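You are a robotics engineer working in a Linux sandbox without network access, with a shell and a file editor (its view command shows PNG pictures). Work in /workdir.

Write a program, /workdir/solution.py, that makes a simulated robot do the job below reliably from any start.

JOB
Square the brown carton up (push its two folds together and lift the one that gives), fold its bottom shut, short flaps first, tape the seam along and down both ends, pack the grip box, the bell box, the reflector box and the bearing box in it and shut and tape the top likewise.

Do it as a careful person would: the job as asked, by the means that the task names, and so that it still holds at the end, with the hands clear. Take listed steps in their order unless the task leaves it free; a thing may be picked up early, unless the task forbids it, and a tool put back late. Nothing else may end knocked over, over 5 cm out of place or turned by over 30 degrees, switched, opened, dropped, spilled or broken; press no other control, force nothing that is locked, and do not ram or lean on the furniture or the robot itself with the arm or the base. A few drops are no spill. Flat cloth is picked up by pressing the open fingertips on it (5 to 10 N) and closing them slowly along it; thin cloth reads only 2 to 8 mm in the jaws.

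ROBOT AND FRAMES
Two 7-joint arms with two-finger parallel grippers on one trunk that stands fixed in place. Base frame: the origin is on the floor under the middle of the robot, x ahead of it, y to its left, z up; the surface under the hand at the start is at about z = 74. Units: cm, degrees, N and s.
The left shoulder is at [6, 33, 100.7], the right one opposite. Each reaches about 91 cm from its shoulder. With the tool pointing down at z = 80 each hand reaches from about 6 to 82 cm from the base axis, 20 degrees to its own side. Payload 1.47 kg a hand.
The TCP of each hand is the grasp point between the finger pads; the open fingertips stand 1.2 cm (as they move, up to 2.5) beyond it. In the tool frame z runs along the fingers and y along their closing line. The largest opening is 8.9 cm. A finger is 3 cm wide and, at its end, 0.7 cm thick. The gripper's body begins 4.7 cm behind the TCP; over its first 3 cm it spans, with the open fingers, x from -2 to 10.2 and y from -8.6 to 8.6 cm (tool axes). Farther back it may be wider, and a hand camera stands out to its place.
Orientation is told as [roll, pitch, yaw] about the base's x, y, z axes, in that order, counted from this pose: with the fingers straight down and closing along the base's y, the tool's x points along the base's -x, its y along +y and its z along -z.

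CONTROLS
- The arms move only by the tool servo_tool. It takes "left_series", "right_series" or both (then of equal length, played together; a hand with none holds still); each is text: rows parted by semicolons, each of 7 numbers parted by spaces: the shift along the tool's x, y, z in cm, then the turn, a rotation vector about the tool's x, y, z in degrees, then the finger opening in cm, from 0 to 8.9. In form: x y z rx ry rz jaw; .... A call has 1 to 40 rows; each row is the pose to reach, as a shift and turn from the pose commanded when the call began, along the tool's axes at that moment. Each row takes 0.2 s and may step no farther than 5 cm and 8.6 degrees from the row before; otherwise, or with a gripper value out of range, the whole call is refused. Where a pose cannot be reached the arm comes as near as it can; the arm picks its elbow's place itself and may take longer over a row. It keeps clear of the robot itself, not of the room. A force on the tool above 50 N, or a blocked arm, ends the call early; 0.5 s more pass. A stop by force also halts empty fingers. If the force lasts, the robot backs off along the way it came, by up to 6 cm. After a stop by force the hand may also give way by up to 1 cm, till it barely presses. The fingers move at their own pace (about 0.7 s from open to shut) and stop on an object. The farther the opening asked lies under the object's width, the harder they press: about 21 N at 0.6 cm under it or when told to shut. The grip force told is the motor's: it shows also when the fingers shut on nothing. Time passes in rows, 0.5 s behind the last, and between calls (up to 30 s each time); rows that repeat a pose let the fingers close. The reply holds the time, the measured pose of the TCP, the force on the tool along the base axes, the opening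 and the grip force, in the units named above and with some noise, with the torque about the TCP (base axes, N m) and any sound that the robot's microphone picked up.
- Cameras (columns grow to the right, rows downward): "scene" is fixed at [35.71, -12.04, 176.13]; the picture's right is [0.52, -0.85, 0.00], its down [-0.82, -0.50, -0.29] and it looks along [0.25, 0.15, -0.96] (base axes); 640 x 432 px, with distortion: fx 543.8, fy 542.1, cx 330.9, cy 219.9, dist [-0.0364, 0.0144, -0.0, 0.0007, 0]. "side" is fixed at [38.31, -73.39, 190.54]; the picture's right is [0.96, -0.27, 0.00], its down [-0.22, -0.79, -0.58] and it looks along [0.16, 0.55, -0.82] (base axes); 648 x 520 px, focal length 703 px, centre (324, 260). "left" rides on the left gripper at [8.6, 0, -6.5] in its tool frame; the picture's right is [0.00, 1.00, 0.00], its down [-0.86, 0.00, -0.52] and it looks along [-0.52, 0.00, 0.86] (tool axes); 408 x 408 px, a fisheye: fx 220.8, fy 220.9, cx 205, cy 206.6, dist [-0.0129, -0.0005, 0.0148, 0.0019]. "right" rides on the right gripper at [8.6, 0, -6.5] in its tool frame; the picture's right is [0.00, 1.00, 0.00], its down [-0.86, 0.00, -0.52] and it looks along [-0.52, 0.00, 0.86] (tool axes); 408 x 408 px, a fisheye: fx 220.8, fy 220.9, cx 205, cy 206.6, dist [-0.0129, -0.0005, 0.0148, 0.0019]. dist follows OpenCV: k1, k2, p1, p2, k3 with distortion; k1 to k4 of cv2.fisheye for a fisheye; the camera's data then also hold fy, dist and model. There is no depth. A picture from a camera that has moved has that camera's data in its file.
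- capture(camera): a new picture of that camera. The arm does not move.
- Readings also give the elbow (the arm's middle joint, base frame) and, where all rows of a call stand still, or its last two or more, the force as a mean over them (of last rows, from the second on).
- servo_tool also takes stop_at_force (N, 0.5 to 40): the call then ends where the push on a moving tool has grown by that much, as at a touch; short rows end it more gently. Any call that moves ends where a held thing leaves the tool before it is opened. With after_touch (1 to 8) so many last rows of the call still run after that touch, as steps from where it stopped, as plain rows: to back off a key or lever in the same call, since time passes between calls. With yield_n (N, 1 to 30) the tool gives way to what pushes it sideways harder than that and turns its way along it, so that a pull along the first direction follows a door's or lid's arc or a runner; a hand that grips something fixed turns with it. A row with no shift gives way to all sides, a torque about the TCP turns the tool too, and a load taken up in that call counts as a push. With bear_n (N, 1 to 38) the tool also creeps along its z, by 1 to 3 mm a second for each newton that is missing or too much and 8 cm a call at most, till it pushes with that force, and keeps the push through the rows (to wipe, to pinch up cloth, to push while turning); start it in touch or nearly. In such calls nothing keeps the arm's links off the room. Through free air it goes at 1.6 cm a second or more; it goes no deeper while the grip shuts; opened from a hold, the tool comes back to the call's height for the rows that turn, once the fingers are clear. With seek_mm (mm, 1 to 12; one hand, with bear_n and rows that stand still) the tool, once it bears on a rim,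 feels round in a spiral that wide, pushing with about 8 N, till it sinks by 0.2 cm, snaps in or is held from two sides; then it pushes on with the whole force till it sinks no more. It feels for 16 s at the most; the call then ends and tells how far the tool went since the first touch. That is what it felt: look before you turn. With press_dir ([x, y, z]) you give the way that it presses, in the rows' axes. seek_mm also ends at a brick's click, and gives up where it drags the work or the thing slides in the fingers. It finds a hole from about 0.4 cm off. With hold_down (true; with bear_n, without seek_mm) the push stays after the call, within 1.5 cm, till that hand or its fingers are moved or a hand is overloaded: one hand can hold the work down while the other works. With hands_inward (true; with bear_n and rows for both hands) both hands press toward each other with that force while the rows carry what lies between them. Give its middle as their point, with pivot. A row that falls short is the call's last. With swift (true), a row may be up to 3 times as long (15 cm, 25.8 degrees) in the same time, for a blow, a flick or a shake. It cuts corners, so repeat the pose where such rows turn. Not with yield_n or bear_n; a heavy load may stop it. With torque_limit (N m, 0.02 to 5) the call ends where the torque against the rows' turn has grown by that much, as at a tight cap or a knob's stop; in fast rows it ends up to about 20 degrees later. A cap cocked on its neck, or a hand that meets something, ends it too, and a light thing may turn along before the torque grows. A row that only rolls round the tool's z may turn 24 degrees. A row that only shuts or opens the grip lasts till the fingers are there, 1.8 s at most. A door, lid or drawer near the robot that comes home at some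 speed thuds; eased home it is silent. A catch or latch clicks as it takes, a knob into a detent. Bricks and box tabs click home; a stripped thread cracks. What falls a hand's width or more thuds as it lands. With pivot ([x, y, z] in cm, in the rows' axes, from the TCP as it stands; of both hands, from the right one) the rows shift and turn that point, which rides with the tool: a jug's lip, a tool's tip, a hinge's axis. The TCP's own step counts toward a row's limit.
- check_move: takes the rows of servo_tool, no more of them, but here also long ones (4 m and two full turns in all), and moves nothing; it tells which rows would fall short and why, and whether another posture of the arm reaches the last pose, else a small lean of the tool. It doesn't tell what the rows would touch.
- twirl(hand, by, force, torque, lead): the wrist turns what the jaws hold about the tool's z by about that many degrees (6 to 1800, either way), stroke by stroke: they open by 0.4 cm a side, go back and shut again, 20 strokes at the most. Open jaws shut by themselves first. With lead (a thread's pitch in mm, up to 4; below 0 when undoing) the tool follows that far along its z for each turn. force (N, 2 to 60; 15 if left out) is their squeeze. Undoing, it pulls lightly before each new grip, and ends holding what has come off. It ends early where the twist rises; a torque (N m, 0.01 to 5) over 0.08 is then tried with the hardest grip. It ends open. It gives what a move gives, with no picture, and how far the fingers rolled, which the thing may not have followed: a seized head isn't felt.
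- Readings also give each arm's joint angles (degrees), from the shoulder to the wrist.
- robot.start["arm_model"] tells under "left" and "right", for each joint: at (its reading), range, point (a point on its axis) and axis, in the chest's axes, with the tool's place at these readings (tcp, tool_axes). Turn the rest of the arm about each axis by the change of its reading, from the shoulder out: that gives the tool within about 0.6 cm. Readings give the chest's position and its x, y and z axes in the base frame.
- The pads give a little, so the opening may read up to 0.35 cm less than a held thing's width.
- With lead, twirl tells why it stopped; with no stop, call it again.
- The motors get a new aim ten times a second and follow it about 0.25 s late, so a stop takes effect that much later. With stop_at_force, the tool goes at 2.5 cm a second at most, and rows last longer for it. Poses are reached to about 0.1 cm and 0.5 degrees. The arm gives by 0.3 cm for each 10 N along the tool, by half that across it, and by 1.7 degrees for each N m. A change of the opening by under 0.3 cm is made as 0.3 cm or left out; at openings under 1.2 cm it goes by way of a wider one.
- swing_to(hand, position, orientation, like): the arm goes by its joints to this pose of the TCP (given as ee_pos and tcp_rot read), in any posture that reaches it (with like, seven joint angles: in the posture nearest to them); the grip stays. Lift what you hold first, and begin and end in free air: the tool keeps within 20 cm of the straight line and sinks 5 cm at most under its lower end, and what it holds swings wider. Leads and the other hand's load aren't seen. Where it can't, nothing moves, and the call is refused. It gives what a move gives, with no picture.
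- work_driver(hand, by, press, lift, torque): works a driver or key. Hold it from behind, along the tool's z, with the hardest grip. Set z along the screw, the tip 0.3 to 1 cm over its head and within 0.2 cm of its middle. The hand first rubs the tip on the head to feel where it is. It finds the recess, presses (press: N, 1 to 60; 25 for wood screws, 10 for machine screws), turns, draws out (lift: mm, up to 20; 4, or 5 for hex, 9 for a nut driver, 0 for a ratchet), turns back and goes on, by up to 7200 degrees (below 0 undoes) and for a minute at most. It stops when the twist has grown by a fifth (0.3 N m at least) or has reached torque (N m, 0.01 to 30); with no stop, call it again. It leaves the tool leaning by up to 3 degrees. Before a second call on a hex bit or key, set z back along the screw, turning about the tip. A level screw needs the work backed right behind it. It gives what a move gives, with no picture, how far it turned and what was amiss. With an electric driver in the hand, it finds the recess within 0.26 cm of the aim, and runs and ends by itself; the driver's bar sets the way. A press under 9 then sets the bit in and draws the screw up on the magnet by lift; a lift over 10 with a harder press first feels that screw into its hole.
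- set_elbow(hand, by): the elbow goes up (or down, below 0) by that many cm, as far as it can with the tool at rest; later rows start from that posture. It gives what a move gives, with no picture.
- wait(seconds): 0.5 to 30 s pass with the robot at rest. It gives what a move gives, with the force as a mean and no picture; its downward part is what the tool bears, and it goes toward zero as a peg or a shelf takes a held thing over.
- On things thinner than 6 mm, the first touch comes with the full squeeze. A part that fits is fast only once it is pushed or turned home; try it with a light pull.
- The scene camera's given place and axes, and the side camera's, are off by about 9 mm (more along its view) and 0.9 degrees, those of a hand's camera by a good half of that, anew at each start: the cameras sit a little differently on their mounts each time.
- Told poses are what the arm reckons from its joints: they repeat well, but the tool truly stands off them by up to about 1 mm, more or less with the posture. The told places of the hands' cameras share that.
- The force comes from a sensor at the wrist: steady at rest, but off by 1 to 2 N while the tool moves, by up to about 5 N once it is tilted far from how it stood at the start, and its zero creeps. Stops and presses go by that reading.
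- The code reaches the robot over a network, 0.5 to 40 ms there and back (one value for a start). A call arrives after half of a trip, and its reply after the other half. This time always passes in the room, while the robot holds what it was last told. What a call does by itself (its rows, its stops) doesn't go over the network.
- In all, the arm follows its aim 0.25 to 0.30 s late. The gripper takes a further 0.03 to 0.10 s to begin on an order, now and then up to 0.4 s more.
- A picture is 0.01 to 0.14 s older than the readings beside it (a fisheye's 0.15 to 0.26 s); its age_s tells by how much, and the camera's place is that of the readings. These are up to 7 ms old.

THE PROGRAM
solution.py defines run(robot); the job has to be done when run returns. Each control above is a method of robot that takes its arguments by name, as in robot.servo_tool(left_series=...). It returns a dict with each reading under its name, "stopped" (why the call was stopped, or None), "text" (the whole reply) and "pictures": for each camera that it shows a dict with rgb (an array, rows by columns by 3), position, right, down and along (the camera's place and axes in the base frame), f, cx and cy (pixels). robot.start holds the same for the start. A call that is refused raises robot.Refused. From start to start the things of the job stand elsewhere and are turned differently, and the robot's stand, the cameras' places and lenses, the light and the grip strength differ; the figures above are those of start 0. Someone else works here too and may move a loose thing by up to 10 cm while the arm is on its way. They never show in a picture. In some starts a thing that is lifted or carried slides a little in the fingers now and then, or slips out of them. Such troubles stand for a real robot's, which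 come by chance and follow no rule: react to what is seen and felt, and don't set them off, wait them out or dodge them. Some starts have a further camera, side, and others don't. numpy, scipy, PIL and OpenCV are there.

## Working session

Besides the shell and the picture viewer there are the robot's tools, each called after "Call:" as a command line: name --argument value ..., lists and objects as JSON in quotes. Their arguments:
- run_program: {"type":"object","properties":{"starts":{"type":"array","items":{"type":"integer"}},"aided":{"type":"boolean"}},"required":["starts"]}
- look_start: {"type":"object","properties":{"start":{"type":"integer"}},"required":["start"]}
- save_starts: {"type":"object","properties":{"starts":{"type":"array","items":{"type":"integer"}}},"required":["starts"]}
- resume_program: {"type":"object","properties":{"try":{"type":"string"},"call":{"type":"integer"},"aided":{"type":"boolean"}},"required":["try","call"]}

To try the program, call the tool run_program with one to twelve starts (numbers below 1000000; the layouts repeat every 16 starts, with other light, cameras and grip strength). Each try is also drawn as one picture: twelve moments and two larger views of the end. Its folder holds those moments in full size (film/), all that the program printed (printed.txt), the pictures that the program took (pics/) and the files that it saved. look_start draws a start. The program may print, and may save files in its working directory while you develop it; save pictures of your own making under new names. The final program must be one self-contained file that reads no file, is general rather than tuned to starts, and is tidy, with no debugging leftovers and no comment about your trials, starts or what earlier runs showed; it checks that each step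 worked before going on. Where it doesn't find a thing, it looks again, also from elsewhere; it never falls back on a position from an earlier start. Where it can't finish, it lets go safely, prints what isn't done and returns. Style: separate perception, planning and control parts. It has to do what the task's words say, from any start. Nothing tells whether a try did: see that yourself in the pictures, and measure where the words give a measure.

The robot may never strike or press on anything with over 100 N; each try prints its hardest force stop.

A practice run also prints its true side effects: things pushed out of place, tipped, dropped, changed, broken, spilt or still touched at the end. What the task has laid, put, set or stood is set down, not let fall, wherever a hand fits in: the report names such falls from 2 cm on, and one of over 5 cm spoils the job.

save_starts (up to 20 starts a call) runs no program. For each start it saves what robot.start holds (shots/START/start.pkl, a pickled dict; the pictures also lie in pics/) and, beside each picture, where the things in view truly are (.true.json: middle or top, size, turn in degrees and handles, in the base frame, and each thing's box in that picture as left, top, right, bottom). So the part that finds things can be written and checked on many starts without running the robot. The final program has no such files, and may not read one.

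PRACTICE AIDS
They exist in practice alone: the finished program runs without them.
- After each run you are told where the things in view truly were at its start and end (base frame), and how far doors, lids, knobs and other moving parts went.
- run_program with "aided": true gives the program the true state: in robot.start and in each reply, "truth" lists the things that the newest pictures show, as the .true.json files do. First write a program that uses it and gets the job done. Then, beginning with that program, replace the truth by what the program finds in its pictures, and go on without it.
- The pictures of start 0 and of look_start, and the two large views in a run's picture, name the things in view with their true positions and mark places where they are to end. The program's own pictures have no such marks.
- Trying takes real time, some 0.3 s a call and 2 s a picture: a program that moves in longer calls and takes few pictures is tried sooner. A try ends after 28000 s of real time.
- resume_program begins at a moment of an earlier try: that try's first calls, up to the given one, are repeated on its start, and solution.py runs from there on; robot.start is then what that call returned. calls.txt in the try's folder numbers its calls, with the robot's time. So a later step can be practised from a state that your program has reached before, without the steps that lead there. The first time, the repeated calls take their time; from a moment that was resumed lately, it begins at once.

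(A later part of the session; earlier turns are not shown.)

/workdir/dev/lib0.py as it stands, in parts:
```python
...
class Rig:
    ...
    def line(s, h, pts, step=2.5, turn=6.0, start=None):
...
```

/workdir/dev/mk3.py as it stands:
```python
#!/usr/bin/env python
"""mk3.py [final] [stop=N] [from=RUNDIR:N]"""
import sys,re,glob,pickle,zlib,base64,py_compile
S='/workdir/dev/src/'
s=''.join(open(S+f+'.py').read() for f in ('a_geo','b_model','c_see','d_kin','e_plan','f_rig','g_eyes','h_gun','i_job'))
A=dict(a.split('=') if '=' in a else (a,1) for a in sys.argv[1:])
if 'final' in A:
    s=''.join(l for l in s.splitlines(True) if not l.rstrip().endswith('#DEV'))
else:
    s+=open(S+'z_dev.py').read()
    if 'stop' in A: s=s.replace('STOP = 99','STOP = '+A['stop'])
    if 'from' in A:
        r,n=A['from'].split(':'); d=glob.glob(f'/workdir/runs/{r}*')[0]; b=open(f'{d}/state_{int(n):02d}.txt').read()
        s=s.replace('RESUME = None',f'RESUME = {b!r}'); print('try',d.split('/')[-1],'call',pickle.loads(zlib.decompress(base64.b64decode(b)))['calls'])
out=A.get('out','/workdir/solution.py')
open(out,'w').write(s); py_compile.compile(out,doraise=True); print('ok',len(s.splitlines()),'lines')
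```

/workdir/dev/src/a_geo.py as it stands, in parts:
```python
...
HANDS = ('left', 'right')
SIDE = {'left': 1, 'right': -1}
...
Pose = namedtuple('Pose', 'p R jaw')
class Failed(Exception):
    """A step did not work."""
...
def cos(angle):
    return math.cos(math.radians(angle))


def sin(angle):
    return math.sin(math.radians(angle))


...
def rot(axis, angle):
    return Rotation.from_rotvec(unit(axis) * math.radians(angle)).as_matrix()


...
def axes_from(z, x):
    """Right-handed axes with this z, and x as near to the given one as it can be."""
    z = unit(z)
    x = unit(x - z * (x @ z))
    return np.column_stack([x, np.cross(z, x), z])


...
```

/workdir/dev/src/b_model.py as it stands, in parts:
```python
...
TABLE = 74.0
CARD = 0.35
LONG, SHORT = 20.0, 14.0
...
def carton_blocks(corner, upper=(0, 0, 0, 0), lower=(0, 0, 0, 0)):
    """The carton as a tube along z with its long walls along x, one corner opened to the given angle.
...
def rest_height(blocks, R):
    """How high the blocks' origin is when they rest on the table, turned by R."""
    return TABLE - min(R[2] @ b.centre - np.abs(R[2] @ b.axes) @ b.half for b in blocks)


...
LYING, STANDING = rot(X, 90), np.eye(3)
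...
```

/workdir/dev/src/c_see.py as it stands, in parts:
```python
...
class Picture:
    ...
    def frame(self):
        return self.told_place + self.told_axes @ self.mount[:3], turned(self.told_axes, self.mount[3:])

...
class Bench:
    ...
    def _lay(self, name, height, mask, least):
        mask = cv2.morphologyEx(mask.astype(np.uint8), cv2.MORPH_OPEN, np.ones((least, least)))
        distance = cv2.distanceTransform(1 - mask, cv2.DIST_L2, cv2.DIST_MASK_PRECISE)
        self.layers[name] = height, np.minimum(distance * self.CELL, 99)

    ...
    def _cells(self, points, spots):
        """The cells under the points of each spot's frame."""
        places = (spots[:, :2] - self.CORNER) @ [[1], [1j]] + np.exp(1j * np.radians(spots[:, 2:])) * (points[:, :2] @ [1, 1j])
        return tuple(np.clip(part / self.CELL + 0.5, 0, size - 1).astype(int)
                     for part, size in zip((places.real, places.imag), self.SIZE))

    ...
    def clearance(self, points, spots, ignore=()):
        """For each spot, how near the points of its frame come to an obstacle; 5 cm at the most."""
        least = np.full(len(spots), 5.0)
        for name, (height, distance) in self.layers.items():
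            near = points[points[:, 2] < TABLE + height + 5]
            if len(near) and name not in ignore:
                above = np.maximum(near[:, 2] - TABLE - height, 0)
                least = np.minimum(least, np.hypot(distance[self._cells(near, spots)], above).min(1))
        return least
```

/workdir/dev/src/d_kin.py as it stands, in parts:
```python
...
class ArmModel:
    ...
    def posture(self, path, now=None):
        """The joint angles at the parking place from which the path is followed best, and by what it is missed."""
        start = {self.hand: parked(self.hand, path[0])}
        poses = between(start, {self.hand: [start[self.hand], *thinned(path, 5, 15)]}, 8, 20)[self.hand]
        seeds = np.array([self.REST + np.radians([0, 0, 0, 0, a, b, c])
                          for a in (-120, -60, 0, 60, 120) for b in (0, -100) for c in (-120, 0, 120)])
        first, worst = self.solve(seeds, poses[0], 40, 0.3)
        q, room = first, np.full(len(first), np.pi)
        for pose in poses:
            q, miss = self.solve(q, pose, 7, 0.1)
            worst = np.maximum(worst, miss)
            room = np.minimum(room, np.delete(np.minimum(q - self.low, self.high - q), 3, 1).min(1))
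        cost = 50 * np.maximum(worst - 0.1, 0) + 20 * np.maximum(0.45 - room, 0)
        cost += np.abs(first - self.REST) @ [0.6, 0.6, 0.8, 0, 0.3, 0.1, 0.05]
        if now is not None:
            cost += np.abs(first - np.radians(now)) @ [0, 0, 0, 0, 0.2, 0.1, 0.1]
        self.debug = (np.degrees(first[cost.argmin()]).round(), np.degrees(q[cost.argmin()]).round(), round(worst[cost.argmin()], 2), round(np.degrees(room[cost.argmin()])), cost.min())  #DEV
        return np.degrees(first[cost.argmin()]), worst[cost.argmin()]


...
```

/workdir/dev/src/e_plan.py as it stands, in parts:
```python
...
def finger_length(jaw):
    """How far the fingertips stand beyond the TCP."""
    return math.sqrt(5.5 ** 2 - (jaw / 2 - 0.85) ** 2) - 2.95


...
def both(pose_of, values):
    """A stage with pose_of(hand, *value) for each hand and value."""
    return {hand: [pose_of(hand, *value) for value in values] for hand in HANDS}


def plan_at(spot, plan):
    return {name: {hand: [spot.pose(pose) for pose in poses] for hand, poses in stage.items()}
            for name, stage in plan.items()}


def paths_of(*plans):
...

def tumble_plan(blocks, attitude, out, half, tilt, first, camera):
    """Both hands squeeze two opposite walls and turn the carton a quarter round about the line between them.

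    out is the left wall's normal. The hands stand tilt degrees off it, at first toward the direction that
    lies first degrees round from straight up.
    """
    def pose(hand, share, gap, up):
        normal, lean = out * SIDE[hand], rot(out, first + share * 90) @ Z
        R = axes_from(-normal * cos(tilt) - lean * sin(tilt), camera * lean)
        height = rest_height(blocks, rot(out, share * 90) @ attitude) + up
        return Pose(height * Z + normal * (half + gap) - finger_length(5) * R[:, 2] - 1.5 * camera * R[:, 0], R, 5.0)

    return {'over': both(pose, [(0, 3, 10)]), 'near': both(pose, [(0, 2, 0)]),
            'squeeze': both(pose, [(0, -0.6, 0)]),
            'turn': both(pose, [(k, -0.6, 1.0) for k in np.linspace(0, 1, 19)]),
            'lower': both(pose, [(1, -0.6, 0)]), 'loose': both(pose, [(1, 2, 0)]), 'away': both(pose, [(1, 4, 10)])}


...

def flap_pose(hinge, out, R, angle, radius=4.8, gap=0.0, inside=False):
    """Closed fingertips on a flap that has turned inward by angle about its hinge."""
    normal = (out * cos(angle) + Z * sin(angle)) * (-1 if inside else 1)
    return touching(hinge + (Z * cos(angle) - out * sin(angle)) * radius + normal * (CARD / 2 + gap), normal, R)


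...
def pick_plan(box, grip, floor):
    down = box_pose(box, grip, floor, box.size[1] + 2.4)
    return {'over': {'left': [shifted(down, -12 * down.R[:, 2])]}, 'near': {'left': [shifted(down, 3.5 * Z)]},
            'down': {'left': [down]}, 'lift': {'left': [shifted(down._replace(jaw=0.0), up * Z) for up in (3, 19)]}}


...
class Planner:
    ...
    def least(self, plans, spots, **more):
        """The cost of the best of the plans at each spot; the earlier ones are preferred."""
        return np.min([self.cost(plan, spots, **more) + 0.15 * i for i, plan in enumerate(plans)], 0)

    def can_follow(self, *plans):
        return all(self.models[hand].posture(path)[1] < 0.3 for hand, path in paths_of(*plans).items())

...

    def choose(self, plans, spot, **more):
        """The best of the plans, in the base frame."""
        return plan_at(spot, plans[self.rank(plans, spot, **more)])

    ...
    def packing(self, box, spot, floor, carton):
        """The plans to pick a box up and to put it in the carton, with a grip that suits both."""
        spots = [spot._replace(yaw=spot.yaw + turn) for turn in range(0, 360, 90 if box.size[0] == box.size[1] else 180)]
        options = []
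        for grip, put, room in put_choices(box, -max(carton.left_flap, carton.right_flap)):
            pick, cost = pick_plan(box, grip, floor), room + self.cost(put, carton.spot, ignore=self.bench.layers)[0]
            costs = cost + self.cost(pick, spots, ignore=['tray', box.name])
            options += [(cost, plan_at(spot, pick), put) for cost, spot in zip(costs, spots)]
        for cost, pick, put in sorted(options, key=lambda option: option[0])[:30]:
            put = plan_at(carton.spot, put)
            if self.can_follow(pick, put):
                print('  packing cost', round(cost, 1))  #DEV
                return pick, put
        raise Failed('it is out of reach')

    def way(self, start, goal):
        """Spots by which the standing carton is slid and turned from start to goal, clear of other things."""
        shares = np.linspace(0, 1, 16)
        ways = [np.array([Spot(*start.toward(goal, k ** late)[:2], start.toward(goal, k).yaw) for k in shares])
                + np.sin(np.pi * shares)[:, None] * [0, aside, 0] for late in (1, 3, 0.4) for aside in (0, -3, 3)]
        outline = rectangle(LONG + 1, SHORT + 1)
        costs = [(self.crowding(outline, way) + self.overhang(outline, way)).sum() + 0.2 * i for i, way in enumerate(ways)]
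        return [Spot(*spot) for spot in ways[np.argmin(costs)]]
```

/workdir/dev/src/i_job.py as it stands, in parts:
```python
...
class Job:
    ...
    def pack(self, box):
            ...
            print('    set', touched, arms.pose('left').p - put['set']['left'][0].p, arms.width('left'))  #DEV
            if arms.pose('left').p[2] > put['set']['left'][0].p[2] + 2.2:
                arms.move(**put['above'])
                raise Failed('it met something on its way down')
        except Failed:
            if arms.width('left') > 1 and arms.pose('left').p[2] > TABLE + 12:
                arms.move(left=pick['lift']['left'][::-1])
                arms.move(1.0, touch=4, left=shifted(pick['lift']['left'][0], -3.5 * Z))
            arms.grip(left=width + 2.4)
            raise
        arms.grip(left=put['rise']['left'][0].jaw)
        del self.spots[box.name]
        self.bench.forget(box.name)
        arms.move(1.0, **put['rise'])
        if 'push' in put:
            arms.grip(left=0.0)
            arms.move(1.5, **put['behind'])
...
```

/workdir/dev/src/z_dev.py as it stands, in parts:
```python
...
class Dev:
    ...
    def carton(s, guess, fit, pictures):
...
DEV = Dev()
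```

```bash
cd /workdir/dev/src; cat > ../ed.py <<'E'
import os; os.chdir('/workdir/dev/src')
def sub(f,a,b,all=False):
    s=open(f).read(); assert a in s,(f,a); open(f,'w').write(s.replace(a,b) if all else s.replace(a,b,1))
def cut(f,a,b,new):
    s=open(f).read(); i=s.index(a); j=s.index(b,i) if b else len(s); open(f,'w').write(s[:i]+new+s[j:])
E
python - <<'E'
exec(open('/workdir/dev/ed.py').read())
cut('e_plan.py','def tumble_plan(','def flap_pose(','''def tumble_plan(blocks, attitude, out, half, grasp, tilt, first, cameras):
    """Both hands squeeze two opposite walls and turn the carton a quarter round about the line between them.

    out is the left wall's normal and grasp a point of the carton on that line. The hands stand tilt degrees
    off the line, at first toward the direction that lies first degrees round from straight up.
    """
    def pose(hand, share, gap, up):
        normal, lean, camera = out * SIDE[hand], rot(out, first + share * 90) @ Z, cameras[hand]
        R, turn = axes_from(-normal * cos(tilt) - lean * sin(tilt), camera * lean), rot(out, share * 90) @ attitude
        tips = (rest_height(blocks, turn) + up) * Z + turn @ grasp + normal * (half + gap)
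        return Pose(tips - finger_length(5) * R[:, 2] - 1.5 * camera * R[:, 0], R, 5.0)

    return {'over': both(pose, [(0, 3, 10)]), 'near': both(pose, [(0, 2, 0)]),
            'squeeze': both(pose, [(0, -0.6, 0)]),
            'turn': both(pose, [(k, -0.6, 1.0) for k in np.linspace(0, 1, 19)]),
            'lower': both(pose, [(1, -0.6, 0)]), 'loose': both(pose, [(1, 2, 0)]), 'away': both(pose, [(1, 4, 10)])}


def stand_up_plans():
    return [tumble_plan(carton_blocks(90), LYING, X, LONG / 2 + CARD, 0 * Z, tilt, first, dict.fromkeys(HANDS, -1))
            for tilt in (35, 45) for first in (-45, -57)]


ON_END = rot(-Y, 90)


def flip_plans(attitude):
    """A quarter turn for the carton with one end shut; on its way, its open end points to the robot."""
    grasp = -2.2 * Z * (attitude is ON_END)
    return [tumble_plan(carton_blocks(90, (90,) * 4), attitude, -Y, SHORT / 2 + CARD, grasp, tilt, first,
                        {'left': camera, 'right': -1})
            for tilt in (35, 45) for first in (-50, -62, -72) for camera in (-1, 1)]


''')
sub('e_plan.py','box.size[1] + 2.4','box.size[1] + 2.0')
sub('i_job.py','width + 2.4','width + 2.0')
sub('d_kin.py','''followed best, and by what it is missed."""''','''followed best, and the strain of that.

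        The strain grows as poses are missed and as joints come near their limits.
        """''')
sub('d_kin.py','''        cost = 50 * np.maximum(worst - 0.1, 0) + 20 * np.maximum(0.45 - room, 0)
        cost += np.abs''','''        strain = 50 * np.maximum(worst - 0.1, 0) + 20 * np.maximum(0.45 - room, 0)
        cost = strain + np.abs''')
sub('d_kin.py','first[cost.argmin()]), worst[cost.argmin()]\n','first[cost.argmin()]), strain[cost.argmin()]\n')
cut('e_plan.py','    def can_follow(','    def choose(','''    def cheapest(self, costs, plans_of):
        """The number of the cheapest option, counting the joints' strain over its plans in the base frame."""
        best, least = None, math.inf
        for i in np.argsort(costs)[:30]:
            if costs[i] < least:
                strain = sum(self.models[hand].posture(path)[1] for hand, path in paths_of(*plans_of(i)).items())
                if strain < 40 and costs[i] + strain < least:
                    best, least = i, costs[i] + strain
        print('  costs', np.round(costs, 1) if len(costs) < 14 else '', 'chose', best, round(least, 1))  #DEV
        if best is None:
            raise Failed('it is out of reach')
        return best

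    def rank(self, plans, spot, then=(), **more):
        """The number of the best of the plans at a spot, with those that the hands follow after it."""
        costs = [self.cost(plan, spot, **more)[0] + 0.1 * i for i, plan in enumerate(plans)]
        return self.cheapest(costs, lambda i: (plan_at(spot, plans[i]), *then))

''')
sub('e_plan.py','+ 0.15 * i for i, plan in enumerate(plans)], 0)','+ 0.1 * i for i, plan in enumerate(plans)], 0)')
cut('e_plan.py','            options += [(cost, plan_at(spot, pick), put)','    def way(','''            options += [(cost, plan_at(spot, pick), plan_at(carton.spot, put)) for cost, spot in zip(costs, spots)]
        return options[self.cheapest([option[0] for option in options], lambda i: options[i][1:])][1:]

''')
sub('c_see.py','''        distance = cv2.distanceTransform(1 - mask, cv2.DIST_L2, cv2.DIST_MASK_PRECISE)
        self.layers[name] = height, np.minimum(distance * self.CELL, 99)''','''        outside, inside = (cv2.distanceTransform(part, cv2.DIST_L2, cv2.DIST_MASK_PRECISE) for part in (1 - mask, mask))
        self.layers[name] = height, np.clip((outside - inside + mask) * self.CELL, -3, 99)''')
sub('c_see.py','''                above = np.maximum(near[:, 2] - TABLE - height, 0)
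                least = np.minimum(least, np.hypot(distance[self._cells(near, spots)], above).min(1))''','''                beside, above = distance[self._cells(near, spots)], near[:, 2] - TABLE - height
                apart = np.hypot(np.maximum(beside, 0), np.maximum(above, 0)) + np.minimum(np.maximum(beside, above), 0)
                least = np.minimum(least, apart.min(1))''')
sub('z_dev.py','d == 0','d <= 0',True)
sub('../off1.py','d == 0','d <= 0',True)
E
cd /workdir; dev/mk3.py stop=7; cd /tmp/w; for s in 7 5 10 4 8; do python /workdir/dev/off1.py $s > o$s.txt & done; wait; for s in 7 5 10 4 8; do grep -h "spot\|FAIL" o$s.txt; grep -A1 chose o$s.txt | grep -v '^--' | paste - - | sed -E 's/.*chose ([0-9a-zA-Z]+) ([0-9.inf]+)\t([a-z0-9]+).*/\3:\1:\2/' | tr '\n' ' '; echo; done
```

```text
ok 2039 lines
opening spot [[66.7, -28.2, 55.7], [57.0, -25.5, 90.0]] [[132158.9, 132160.0, 132287.5, 132158.8, 0.2, 0.5, 0.1, 0.0], [26.9, 4.7, 9.8, 18.6, 2.7, 1.1, 1.2, 1.6]]
work spot [ 60.  -14.9 185.7] [[0.6, 3.5, 0.0, 0.2, 0.0, 0.0, 0.0, 0.0, 0.9, 1.5, 4.0, 18.1, 9.8, 4.0]]
slide:2:8.2 open:0:26.9 over:0:4.7 stand:1:9.8 short:0:24.3 drag:0:0.0 long:0:0.0 reshort:2:0.3 tape:2:0.9 gun:3:0.4 hold2:0:0.0 hold1:1:0.1 tape:2:1.5 gun:3:0.4 hold2:0:0.0 hold1:1:0.1 flip1:11:1.2 flip2:9:4.5 flare:0:0.0 grip:70:8.0 bearing:16:6.7 reflector:6:26.9 bell:88:3.8 short2:2:0.2 long2:0:0.0 
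opening spot [[64.2, -13.2, 96.8], [51.5, -9.2, 81.7]] [[150.6, 27.4, 1608.1, 2.7, 0.0, 4.8, 1.2, 0.0], [0.6, 0.0, 0.9, 0.0, 0.2, 0.1, 0.1, 1.6]]
work spot [ 57.5  -3.5 196.3] [[0.9, 1.1, 0.0, 0.3, 0.0, 0.0, 0.0, 0.0, 0.4, 0.5, 1.4, 1.3, 0.0, 0.5]]
slide:0:0.1 open:0:0.6 over:0:0.0 stand:2:0.9 short:0:0.0 drag:0:0.0 long:0:0.0 reshort:3:0.3 tape:2:0.4 gun:0:0.0 hold2:0:0.0 hold1:0:0.0 tape:2:0.5 gun:0:0.0 hold2:0:0.0 hold1:1:0.1 flip1:2:3.1 flip2:3:5.1 flare:0:0.0 grip:6:3.3 bearing:11:1.8 reflector:0:10.4 bell:19:1.1 short2:2:0.3 long2:0:0.0 
opening spot [[62.0, -20.7, 116.1], [50.0, -20.7, 96.7]] [[375.3, 1246.4, 132200.2, 149.4, 0.0, 4.8, 1.2, 0.0], [0.2, 0.0, 0.8, 0.0, 0.3, 0.1, 0.1, 1.5]]
work spot [ 55.  -13.4 197.7] [[0.6, 0.7, 0.0, 0.2, 0.0, 0.0, 0.0, 0.0, 0.3, 0.4, 1.7, 1.6, 0.2, 0.0]]
slide:0:0.1 open:0:0.2 over:0:0.0 stand:0:4.6 short:0:0.0 drag:0:0.0 long:0:0.0 reshort:2:0.2 tape:2:0.3 gun:4:1.5 hold2:0:0.0 hold1:1:0.1 tape:2:0.4 gun:4:1.5 hold2:0:0.0 hold1:1:0.1 flip1:11:2.5 flip2:11:3.6 flare:0:0.0 grip:6:3.9 bearing:10:1.7 reflector:6:7.2 bell:88:2.4 short2:1:0.2 long2:0:0.0 
opening spot [[66.2, -24.7, 92.7], [57.0, -18.7, 93.3]] [[11.1, 674.2, 6707.3, 2286.1, 0.0, 0.0, 0.0, 0.0], [2.1, 0.1, 2.2, 0.4, 2.4, 0.1, 0.0, 1.1]]
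work spot [ 61.5  -8.9 187. ] [[0.6, 1.2, 0.0, 0.3, 0.0, 0.0, 0.0, 0.0, 0.5, 0.7, 2.7, 3.7, 1.6, 0.3]]
slide:2:0.2 open:0:2.1 over:0:0.1 stand:1:2.2 short:0:0.4 drag:0:0.1 long:0:0.0 reshort:3:0.3 tape:2:0.5 gun:3:0.6 hold2:0:0.0 hold1:0:0.0 tape:2:0.7 gun:3:0.6 hold2:0:0.0 hold1:1:0.1 flip1:4:0.8 flip2:2:2.8 flare:0:0.0 grip:70:5.2 bearing:17:11.7 reflector:6:12.0 bell:52:2.4 short2:2:0.3 long2:0:0.0 
opening spot [[64.1, -12.4, 62.5], [58.0, -9.8, 83.3]] [[60.3, 446.2, 132161.0, 1324.7, 0.0, 0.0, 0.0, 0.0], [0.0, 0.0, 0.3, 0.1, 0.0, 0.0, 0.0, 1.0]]
work spot [ 62.    0.9 183. ] [[0.3, 0.6, 0.0, 0.4, 0.0, 0.0, 0.0, 0.0, 0.4, 0.6, 1.7, 1.4, 0.0, 0.0]]
slide:1:0.1 open:0:0.0 over:0:0.0 stand:1:0.3 short:0:0.1 drag:0:0.7 long:0:0.0 reshort:3:1.2 tape:2:0.4 gun:0:0.0 hold2:0:0.0 hold1:0:0.0 tape:2:0.6 gun:0:0.0 hold2:0:0.0 hold1:0:25.3 flip1:2:0.3 flip2:10:1.2 flare:0:0.0 grip:20:4.1 bearing:8:1.8 reflector:6:10.9 bell:16:1.4 short2:3:0.9 long2:0:0.0 
```

```bash
cd /workdir; dev/mk3.py from=033:4
```

```text
try 033_start8 call 124
ok 2039 lines
```

Call:
resume_program --try "033_start8" --call 124 --aided true

```text
start 8: the program ran to its end; ended at 1188 s after 435 calls; force stops 0; side effects: none; picture: runs/034_start8/film.png
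truly, at the start (base frame, cm): brown carton middle [67.4, -6.3, 74.2], turned -117.0 degrees; grip box middle [67.0, 30.7, 75.9], turned -94.0 degrees; brown carton inside top [63.7, -4.3, 81.3], turned -117.0 degrees; bell box middle [54.1, 31.5, 76.4], turned -94.0 degrees; reflector box middle [53.5, 22.2, 75.7], turned -94.0 degrees; bearing box middle [65.9, 21.4, 75.9], turned -94.0 degrees; brown carton back bottom flap middle [53.5, -14.8, 75.1], turned to 0.0 degrees (shut 90.0, open 0.0); brown carton right bottom flap middle [52.5, -17.7, 74.4], turned to -0.0 degrees (shut 90.0, open 0.0); black spares tray middle [61.3, 26.5, 74.7], turned -94.0 degrees; brown carton back wall middle [61.0, -18.7, 75.1], turned to 178.0 degrees (shut 90.0, open 0.0); brown carton front bottom flap middle [60.0, -2.4, 74.2], turned to 0.0 degrees (shut 90.0, open 0.0); brown carton left bottom flap middle [61.7, 0.1, 74.8], turned to 0.0 degrees (shut 90.0, open 0.0); brown carton back top flap middle [68.4, -22.5, 75.1], turned to 0.0 degrees (shut 90.0, open 0.0); brown carton left wall middle [68.8, -3.6, 74.8], turned to 2.0 degrees (shut 90.0, open 0.0); brown carton front top flap middle [74.9, -10.1, 74.2], turned to 0.0 degrees (shut 90.0, open 0.0); brown carton left top flap middle [75.9, -7.2, 74.8], turned to 0.0 degrees (shut 90.0, open 0.0)
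truly, at the end (base frame, cm): brown carton middle [59.1, -7.6, 79.0], turned -178.0 degrees; grip box middle [65.9, -0.2, 76.2], turned 178.0 degrees; brown carton inside top [58.9, -0.5, 74.8], turned -178.0 degrees; bell box middle [54.4, 31.3, 76.4], turned -95.0 degrees; reflector box middle [55.6, 1.9, 76.0], turned -177.0 degrees; bearing box middle [51.2, -3.3, 76.2], turned -177.0 degrees; brown carton back top flap middle [58.3, 9.8, 85.6], turned to -58.9 degrees (shut 90.0, open 0.0); brown carton right top flap middle [48.5, -0.8, 87.0], turned to -0.5 degrees (shut 90.0, open 0.0); brown carton front top flap middle [59.2, -10.7, 85.6], turned to -59.3 degrees (shut 90.0, open 0.0); brown carton back wall middle [58.4, 6.7, 79.0], turned to 91.2 degrees (shut 90.0, open 0.0); brown carton left top flap middle [68.9, -0.1, 87.0], turned to 0.0 degrees (shut 90.0, open 0.0); brown carton right wall middle [48.5, -0.8, 79.0], turned to 88.8 degrees (shut 90.0, open 0.0); black spares tray middle [61.3, 26.5, 74.7], turned -94.0 degrees; brown carton back bottom flap middle [58.5, 3.1, 74.2], turned to 90.0 degrees (shut 90.0, open 0.0); brown carton right bottom flap middle [52.1, -0.6, 74.6], turned to 89.8 degrees (shut 90.0, open 0.0)
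truly, parts that move: brown carton back bottom flap turns from 90 (shut) to 0 (open) degrees: 0 at the start, 0 to 90.3 on the way, 90 at the end; brown carton right bottom flap turns from 90 (shut) to 0 (open) degrees: -0 at the start, -0 to 144.2 on the way, 89.8 at the end; brown carton back wall turns from 90 (shut) to 0 (open) degrees: 178 at the start, 45 to 178 on the way, 91.2 at the end; brown carton front bottom flap turns from 90 (shut) to 0 (open) degrees: 0 at the start, 0 to 90.3 on the way, 90.1 at the end; brown carton left bottom flap turns from 90 (shut) to 0 (open) degrees: 0 at the start, 0 to 138.7 on the way, 89.8 at the end; brown carton back top flap turns from 90 (shut) to 0 (open) degrees: 0 at the start, -99.9 to 0.4 on the way, -58.9 at the end; brown carton left wall turns from 90 (shut) to 0 (open) degrees: 2 at the start, 2 to 135 on the way, 88.8 at the end; brown carton front top flap turns from 90 (shut) to 0 (open) degrees: 0 at the start, -100.7 to 1.9 on the way, -59.3 at the end
0.   0.2] 0.98 59
    stop: stopped in row 18 (left hand): the force on the tool changed by as much as was asked; the commanded pose now lies on the row's line, as far along as the tool got
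    set True [0.08 0.07 2.6 ] 5.4
    stop: stopped in row 4 (left hand): the force on the tool changed by as much as was asked; the commanded pose now lies on the row's line, as far along as the tool got
Trying to pack the bell box: it met something on its way down.
     ['    ~~~~~~^^'] call 488
  carton
     [ 58.7  -0.4 181.9  88.7 -60.4 -59.3] 0.99 243
     TRUE [58.9, -0.5, 74.8] -178.0 bbf=90 btf=-59 bw=91 fbf=90 ftf=-59 lbf=90 ltf=0 lw=89 rbf=90 rtf=-0 rw=89
  find bell box [54.2 31.3 -4.7] 0.88 53 TRUE [54.3, 31.3, 76.4] -95.0 tilt 0
  costs  chose 24 0.3
  confirm [ 0.1  0.  -0.1] 1.0 60
    width 5.4
    width 5.4
    width 5.4
  confirm [-0.1 -0.1  0.2] 0.98 59
    stop: stopped in row 18 (left hand): the force on the tool changed by as much as was asked; the commanded pose now lies on the row's line, as far along as the tool got
    set True [0.05 0.01 2.61] 5.4
    stop: stopped in row 4 (left hand): the force on the tool changed by as much as was asked; the commanded pose now lies on the row's line, as far along as the tool got
Trying to pack the bell box: it met something on its way down.
     ['    ~~~~~~^^'] call 516
  carton
     [ 58.6  -0.4 181.9  88.7 -60.2 -59.1] 1.00 248
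     TRUE [58.9, -0.5, 74.8] -178.0 bbf=90 btf=-59 bw=91 fbf=90 ftf=-59 lbf=90 ltf=0 lw=89 rbf=90 rtf=-0 rw=89
  find bell box [54.2 31.3 -4.8] 0.88 53 TRUE [54.3, 31.3, 76.4] -95.0 tilt 0
  costs  chose 24 0.3
  confirm [0.1 0.1 0. ] 1.0 60
    width 5.4
    width 5.4
    width 5.4
  confirm [-0.1 -0.1  0.2] 1.0 60
    stop: stopped in row 18 (left hand): the force on the tool changed by as much as was asked; the commanded pose now lies on the row's line, as far along as the tool got
    set True [ 0.04 -0.03  2.59] 5.4
    stop: stopped in row 4 (left hand): the force on the tool changed by as much as was asked; the commanded pose now lies on the row's line, as far along as the tool got
Trying to pack the bell box: it met something on its way down.
     ['    ~~~~~~^^'] call 544
  carton
     [ 58.6  -0.4 182.   88.7 -60.4 -59. ] 0.99 242
     TRUE [58.9, -0.5, 74.8] -178.0 bbf=90 btf=-59 bw=91 fbf=90 ftf=-59 lbf=90 ltf=0 lw=89 rbf=90 rtf=-0 rw=89
Stopped: could not pack the bell box. Not done: pack the bell box, fold the short top flaps, fold the long top flaps, tape the top.
```

```bash
cd /workdir; grep -v "^     TRUE\|stop: stopped in row.*as much" runs/034_start8/printed.txt | head -190 | cut -c1-210
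```

```text
=== 4 turn the carton lengthwise: call 124 clock 297.9 cpu 1
work spot [ 62.    0.8 184.3] [[0.3, 0.7, 0.0, 0.4, 0.0, 0.0, 0.0, 0.0, 0.4, 0.5, 1.6, 1.4, 0.0, 0.0]]
  costs [0.8] chose 0 0.8
  confirm [-0.3  0.   0.1] 0.62 56
    pinch 0.36
  carton
     [ 62.5   1.  184.4  92.5  -0.4   0.8] 0.89 261
     [59.2 -1.1 93.6 68.8  5.6  1.3] 0.30 90
=== 5 fold the long bottom flaps: call 139 clock 338.5 cpu 9
  costs [0.  0.1 0.2] chose 0 0.0
  confirm [-0.1 -0.1  0.5] 0.67 174
    folded False [-0.4  3.6  5.4] [ 2.4 -2.8  5.5]
  carton
     [ 62.5   1.1 182.8  91.6  51.2  50.6] 0.94 228
     [ 62.5   1.1 182.6  91.5 -16.   49.9] 0.66 192
=== 6 tape the bottom: call 157 clock 387.4 cpu 12
  find tape gun [ 55.3 -46.9 -12. ] 0.98 119 TRUE [55.4, -46.9, 76.9] -13.0 tilt 0
  costs [5.  1.1 0.4] chose 2 0.4
  costs [2.3 2.4 2.6 2.6 2.7 2.8] chose 0 2.3
  costs [0.  0.1 0.2] chose 0 0.0
  costs [0.  0.1] chose 0 0.0
  confirm [ 0.  -0.  -0.5] 1.0 115
  slip [ 0.11 -0.   -0.21 -1.18] grasp [-0.1   0.07 -0.35  0.11] TRUE handle [ 0.08 -0.03  2.69] centre [9.44 1.7  2.91] pitch -1.4
  confirm [ 0.  -0.1  0.3] 0.99 88
  slip [ 0.38 -0.   -0.11  0.46] grasp [-0.1   0.07 -0.35  0.11] TRUE handle [0.34 0.05 2.93] centre [9.63 1.77 2.84] pitch 0.5
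    press 15 [-6.1] [0.]
    press 15 [1.2] [-0.49]
    roll [-11.6  85.5] 72 F [-8.4  0.   0. ] n 8.4 shift [0. 0.] w 2.23 [] L [-3.2  1.  15.7] at [-11.77   0.41  85.69]
    roll [-11.6  86.3] 72 F [-4.4  0.7 -0.5] n 4.4 shift [-0.43  0.  ] w 2.23 [] L [-0.7  0.2 14. ] at [-11.62   0.32  86.37]
    roll [-11.6  86.3] 72 F [-4.6  0.3 -0.7] n 4.6 shift [-0.31  0.  ] w 2.23 [] L [-0.7  0.1 14.1] at [-11.62   0.31  86.38]
    roll [-11.6  87.2] 72 F [-4.6  0.5 -1.2] n 4.6 shift [-0.22  0.  ] w 2.23 [] L [-1.   0.2 14.2] at [-11.4    0.28  87.19]
    roll [-11.6  88. ] 72 F [-3.9  0.3 -1. ] n 3.9 shift [-0.13  0.  ] w 2.23 [] L [-0.9  0.4 14.1] at [-11.26   0.25  87.96]
    roll [-11.6  88. ] 72 F [-4.9  0.1 -1. ] n 4.9 shift [ 0.05 -0.  ] w 2.23 [] L [-0.9  0.3 14. ] at [-11.23   0.25  88.09]
    roll [-11.6  88.8] 72 F [-4.6  0.3 -1.1] n 4.6 shift [ 0.1 -0. ] w 2.23 ['rip'] L [-0.9  0.4 14. ] at [-11.22   0.28  88.81]
    roll [-11.6  89.7] 72 F [-5.3  0.7 -1.1] n 5.3 shift [ 0.18 -0.  ] w 2.23 ['rip'] L [-1.2  0.2 14.1] at [-11.19   0.33  89.72]
    roll [-11.6  90.5] 72 F [-5.1  0.2 -0.6] n 5.1 shift [ 0.17 -0.  ] w 2.23 [] L [-1.3  0.4 14. ] at [-11.18   0.33  90.54]
    roll [-11.4  91.3] 72 F [-3.5  0.3  2.3] n 4.1 shift [ 0.19 -0.  ] w 2.23 ['rip'] L [-0.9  0.3 13.8] at [-10.83   0.12  91.46]
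    roll [-11.4  91.3] 72 F [-4.   0.3  4.1] n 5.3 shift [ 0.39 -0.09] w 2.23 [] L [-1.1  0.2 14. ] at [-10.76   0.13  91.51]
    roll [-10.9  91.9] 72 F [-3.8  0.2  2.2] n 4.1 shift [ 0.44 -0.12] w 2.23 [] L [-1.   0.3 13.9] at [-10.33   0.14  91.92]
    roll [-10.9  91.9] 72 F [-4.3  0.   2.5] n 4.7 shift [ 0.54 -0.23] w 2.23 [] L [-0.8  0.2 13.9] at [-10.32   0.16  91.95]
    roll [-10.4  92.2] 72 F [-3.   0.1  4.3] n 5.1 shift [ 0.6  -0.31] w 2.23 [] L [-0.8  0.2 13.8] at [-9.92  0.08 92.2 ]
    roll [-9.8 92.3] 72 F [-1.8  0.2  6.9] n 6.9 shift [ 0.62 -0.34] w 2.23 [] L [-0.6  0.  13.7] at [-9.36 -0.07 92.32]
    roll [-8.  92.3] 72 F [-1.1  0.1  7.7] n 7.7 shift [ 0.62 -0.36] w 2.23 ['rip'] L [-0.4 -0.1 13.7] at [-7.55 -0.03 92.34]
    roll [-6.  92.3] 72 F [-1.   0.1  8.1] n 8.1 shift [ 0.62 -0.35] w 2.2 ['rip'] L [-0.4  0.  13.7] at [-5.56 -0.06 92.32]
    roll [-4.  92.3] 72 F [-1.3  0.4  8.7] n 8.7 shift [ 0.62 -0.34] w 2.2 ['rip'] L [-0.4  0.1 13.7] at [-3.61 -0.02 92.31]
    stop: stopped in row 4 (left hand): the held thing left the tool; the commanded pose is now the measured one
    roll [-2.  92.3] 67 F [-0.8  0.4  9.4] n 9.4 shift [ 0.62 -0.31] w 2.2 ['rip'] L [ 0.1 -0.1  0. ] at [-1.77 -0.   92.32]
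    roll [ 0.  92.3] 61 F [-1.  -0.6  8.5] n 8.5 shift [ 0.62 -0.23] w 2.2 ['rip'] L [ 0.2 -0.3  0. ] at [ 0.37 -0.04 92.27]
    roll [ 2.  92.3] 56 F [-0.6 -0.3  7.6] n 7.6 shift [ 0.62 -0.17] w 2.2 ['rip'] L [ 0.2 -0.2 -0.1] at [ 2.53 -0.01 92.22]
    roll [ 4.  92.3] 51 F [-0.7 -0.3  7. ] n 7.0 shift [ 0.62 -0.12] w 2.2 ['rip'] L [ 0.2 -0.2  0.2] at [ 4.61 -0.03 92.2 ]
    roll [ 6.  92.3] 45 F [0.6 0.1 8.1] n 8.1 shift [ 0.62 -0.09] w 2.2 ['rip'] L [0.1 0.  0.1] at [ 6.67  0.07 92.15]
    roll [ 8.  92.3] 40 F [-0.7 -0.3  6.8] n 6.8 shift [0.62 0.01] w 2.2 ['rip'] L [ 0.1 -0.2  0.1] at [ 8.78  0.09 92.09]
    press 15 [-2.6] [0.]
    press 15 [0.] [-0.21]
    roll [ 9.8 92.3] 40 F [ 3.4 -0.9  4. ] n 4.0 shift [0.62 0.03] w 2.2 ['rip'] L [-3.2  0.3 14.9] at [11.15  0.03 91.53]
    roll [ 9.8 92.3] 40 F [ 4.1 -0.7  5.1] n 5.1 shift [ 0.62 -0.06] w 2.2 [] L [-3.1  0.2 14.8] at [11.12  0.03 91.55]
    roll [10.4 92.2] 40 F [ 0.3 -0.7  0. ] n 0.1 shift [ 0.62 -0.06] w 2.2 [] L [-3.2  0.3 15. ] at [11.22 -0.1  91.69]
    roll [10.4 92.2] 40 F [-0.  -0.4  0. ] n -0.0 shift [ 0.58 -0.16] w 2.2 [] L [-3.3  0.4 15.2] at [11.09 -0.02 91.68]
    roll [10.4 92.2] 40 F [-0.1 -0.3 -0.1] n -0.1 shift [ 0.54 -0.25] w 2.2 [] L [-3.2  0.2 15.2] at [11.14 -0.05 91.58]
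    roll [10.4 92.2] 40 F [ 1.8 -0.4  2.4] n 2.9 shift [ 0.51 -0.34] w 2.2 [] L [-3.   0.2 14.9] at [11.12 -0.13 91.58]
    roll [10.4 92.2] 40 F [ 3.8 -0.4  4.4] n 5.5 shift [ 0.48 -0.41] w 2.2 [] L [-2.9  0.1 14.9] at [11.1  -0.14 91.57]
    roll [11.  91.8] 40 F [ 2.2 -0.3  4.9] n 5.0 shift [ 0.48 -0.4 ] w 2.2 [] L [-2.9  0.2 14.7] at [11.26 -0.07 91.49]
    roll [11.4 91.2] 40 F [ 2.1 -0.2  0. ] n 1.9 shift [ 0.48 -0.4 ] w 2.2 [] L [-2.9  0.1 14.9] at [11.67 -0.07 90.72]
    roll [11.4 91.2] 40 F [ 3.7 -0.3  0.7] n 3.7 shift [ 0.34 -0.46] w 2.2 ['rip'] L [-2.7  0.  15. ] at [11.58 -0.08 90.73]
    roll [11.4 91.2] 40 F [ 3.6 -0.1  0.7] n 3.6 shift [ 0.27 -0.48] w 2.2 [] L [-2.7  0.1 14.9] at [11.58 -0.07 90.72]
    roll [11.4 91.2] 40 F [ 3.7 -0.2  0.2] n 3.5 shift [ 0.2  -0.51] w 2.23 [] L [-2.4 -0.1 14.7] at [11.52 -0.12 90.56]
    roll [11.4 91.2] 40 F [ 3.9 -0.4  0.1] n 3.6 shift [ 0.13 -0.54] w 2.23 [] L [-2.  -0.3 14.5] at [11.45 -0.1  90.52]
    roll [11.4 91.2] 40 F [ 4.6 -0.2  0.4] n 4.4 shift [ 0.06 -0.57] w 2.23 [] L [-1.8 -0.2 14.6] at [11.44 -0.13 90.49]
    roll [11.6 90.5] 40 F [ 5.1 -0.4  0.7] n 5.1 shift [ 0.02 -0.59] w 2.23 [] L [-1.1 -0.5 14.5] at [11.4  -0.12 90.03]
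    roll [11.6 89.7] 40 F [ 4.3 -0.7  0.7] n 4.3 shift [ 0.01 -0.59] w 2.23 ['rip'] L [-1.2 -0.4 14.5] at [11.36 -0.17 89.19]
    roll [11.6 89.7] 40 F [ 5.9 -0.4  0.8] n 5.9 shift [-0.08 -0.59] w 2.23 [] L [-0.9 -0.4 14.2] at [11.31 -0.18 89.13]
    roll [11.6 88.8] 40 F [ 4.8 -0.5  0.4] n 4.8 shift [-0.01 -0.59] w 2.23 [] L [-0.8 -0.2 14.4] at [11.29 -0.16 88.32]
    roll [11.6 88. ] 40 F [ 5.3 -0.4  0.9] n 5.3 shift [-0.05 -0.59] w 2.23 [] L [-0.7 -0.5 14.3] at [11.29 -0.11 87.53]
    roll [11.6 87.2] 40 F [ 4.9 -0.2  0.8] n 4.9 shift [-0.04 -0.59] w 2.23 ['rip'] L [-0.6 -0.4 14.5] at [11.27 -0.12 86.69]
    roll [11.6 86.3] 40 F [ 4.5 -0.5  0.3] n 4.5 shift [-0.07 -0.59] w 2.23 [] L [-0.6 -0.3 14.4] at [11.3  -0.14 85.84]
    roll [11.6 85.5] 40 F [ 5.3 -0.6  0.5] n 5.3 shift [-0.14 -0.59] w 2.23 [] L [-0.5 -0.3 14.4] at [11.25 -0.14 84.95]
    stop: stopped in row 4 (left hand): the held thing left the tool; the commanded pose is now the measured one
  slip [ 0.33 -0.   -0.15 -1.  ] grasp [-0.1   0.07 -0.35  0.11] TRUE handle [0.28 0.1  2.77] centre [9.73 1.67 2.92] pitch -0.9
  laid [ 0.  -0.3 -1.4]
  carton
     [ 62.6   1.1 183.1  91.1  89.6  84.7] 0.89 238
     [ 62.6   1.1 183.1  91.1  83.   83.8] 0.93 236
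=== 7 turn the carton over: call 254 clock 565.7 cpu 14
  costs [0.7 0.7 0.3 0.4 0.5 0.6 7.5 7.6 1.3 1.4 1.1 1.2] chose 2 0.3
  confirm [-0.1  0.  -0.1] 0.88 108
    squeeze [-1.2  6.7  1.1] [ 0.9 -6.2  0. ]
    turned [-0.5  6.5 -0.6] [-0.4 -6.7  0.5]
  carton
     [ 62.5   1.2 182.4  91.4  83.   83.8] 0.89 270
     [ 61.1   1.8 188.1  96.1  86.4  83.2] 0.32 82
  costs [5.2 1.7 1.9 0.7 1.  0.9 5.1 4.4 1.4 1.2 1.5 1.4] chose 4 1.0
  confirm [-0.   0.3 -0.4] 0.84 71
    squeeze [-0.8  7.3 -0.2] [ 0.7 -7.6  0.9]
    turned [ 0.2  7.  -0.8] [-0.3 -7.4  0.2]
  carton
     [ 62.5   1.2 182.7  88.7   0.6   1.4] 0.91 189
     [ 64.    1.3 184.5  94.   83.   83.8] 0.38 101
=== 8 spread the top flaps: call 290 clock 647.8 cpu 19
  costs [0.  0.1 0.2] chose 0 0.0
  confirm [-0.1 -0.1 -0.2] 0.76 129
    folded False [-0.6 -1.6  4.1] [0.  1.8 4.3]
  carton
     [ 62.4   1.2 182.9  88.9 -60.1 -58.9] 0.94 243
     [ 62.4   1.1 182.5  88.5  -5.   -9.7] 0.55 125
=== 9 pack the grip box: call 308 clock 692.1 cpu 21
  find grip box [67.4 29.6 -0.4] 0.46 34 TRUE [67.0, 30.7, 75.9] -94.0 tilt 0
  find grip box [67.  30.7 -3.4] 0.74 109 TRUE [67.0, 30.7, 75.9] -94.0 tilt 0
  costs  chose 20 2.2
  confirm [ 0.2  0.  -0.1] 1.0 62
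    width 4.72
    width 4.72
    width 4.72
  confirm [ 0.  -0.1  0.2] 0.99 73
    set True [-0.01  0.03  0.03] 4.72
    pushed False [-0.01  0.    0.02]
  carton
     [ 62.4   1.2 182.8  88.8 -60.8 -59.2] 0.92 233
=== 10 pack the bearing box: call 341 clock 753.3 cpu 23
  find bearing box [ 65.9  21.4 -92.9] 0.92 48 TRUE [65.9, 21.4, 75.9] -94.0 tilt 0
  costs  chose 5 1.4
  confirm [ 0.1  0.  -0.8] 1.0 54
    width 4.61
    width 4.61
    width 4.61
  confirm [ 0.2 -1.4 -1.8] 0.95 62
    set True [ 0.03 -0.01  0.04] 4.61
    pushed False [ 0.02 -0.01  0.02]
  carton
     [ 62.6  -0.3 181.6  88.7 -60.6 -59.1] 0.92 224
=== 11 pack the reflector box: call 370 clock 806.5 cpu 24
  find reflector box [53.9 21.4 -1.7] 0.55 32 TRUE [53.5, 22.2, 75.7] -94.0 tilt 0
  find reflector box [53.4 22.2 -3.1] 0.9 104 TRUE [53.5, 22.2, 75.7] -94.0 tilt 0
  costs  chose 8 2.7
  confirm [ 0.1  0.  -0.5] 0.95 57
    width 4.32
    width 4.32
    width 4.32
  confirm [-0.1 -0.1  0.1] 0.85 92
    set True [ 0.05 -0.01  0.04] 4.32
    pushed False [0.04 0.04 0.05]
  carton
     [ 60.   -0.3 181.1  98.3 -60.5 -59.6] 0.48 113
  carton
     [ 58.6  -0.4 182.   88.9 -59.8 -58.9] 1.00 243
=== 12 pack the bell box: call 409 clock 877.2 cpu 26
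  find bell box [54.  31.4 -3.3] 0.9 54 TRUE [54.1, 31.5, 76.4] -94.0 tilt 0
  costs  chose 24 0.3
  confirm [ 0.1  0.1 -0.4] 1.0 60
    width 5.4
    width 5.4
    width 5.4
  confirm [-0.1 -0.1  0.1] 1.0 60
    set True [ 0.   -0.01  2.6 ] 5.4
Trying to pack the bell box: it met something on its way down.
     ['    ~~~~~~^^'] call 428
  carton
     [ 58.6  -0.4 182.   88.7 -60.2 -58.9] 0.99 243
  find bell box [54.1 31.4 -3.6] 0.9 54 TRUE [54.2, 31.4, 76.4] -94.0 tilt 0
  costs  chose 24 0.3
  confirm [ 0.1 -0.   0.1] 1.0 60
    width 5.4
    width 5.4
    width 5.4
  confirm [-0.1 -0.1  0.1] 1.0 60
    set True [ 0.01 -0.06  2.61] 5.4
Trying to pack the bell box: it met something on its way down.
     ['    ~~~~~~^^'] call 456
  carton
     [ 58.6  -0.4 182.   88.8 -60.3 -59.3] 0.98 242
  find bell box [54.2 31.   4.5] 0.58 35 TRUE [54.3, 31.4, 76.4] -94.0 tilt 0
  find bell box [54.2 31.4 -4.7] 0.89 107 TRUE [54.3, 31.4, 76.4] -94.0 tilt 0
  costs  chose 24 0.3
  confirm [0.1 0.1 0.9] 1.0 60
    width 5.4
    width 5.4
    width 5.4
  confirm [-0.1 -0.   0.2] 0.98 59
    set True [0.08 0.07 2.6 ] 5.4
Trying to pack the bell box: it met something on its way down.
     ['    ~~~~~~^^'] call 488
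  carton
     [ 58.7  -0.4 181.9  88.7 -60.4 -59.3] 0.99 243
  find bell box [54.2 31.3 -4.7] 0.88 53 TRUE [54.3, 31.3, 76.4] -95.0 tilt 0
  costs  chose 24 0.3
  confirm [ 0.1  0.  -0.1] 1.0 60
    width 5.4
    width 5.4
    width 5.4
  confirm [-0.1 -0.1  0.2] 0.98 59
    set True [0.05 0.01 2.61] 5.4
```

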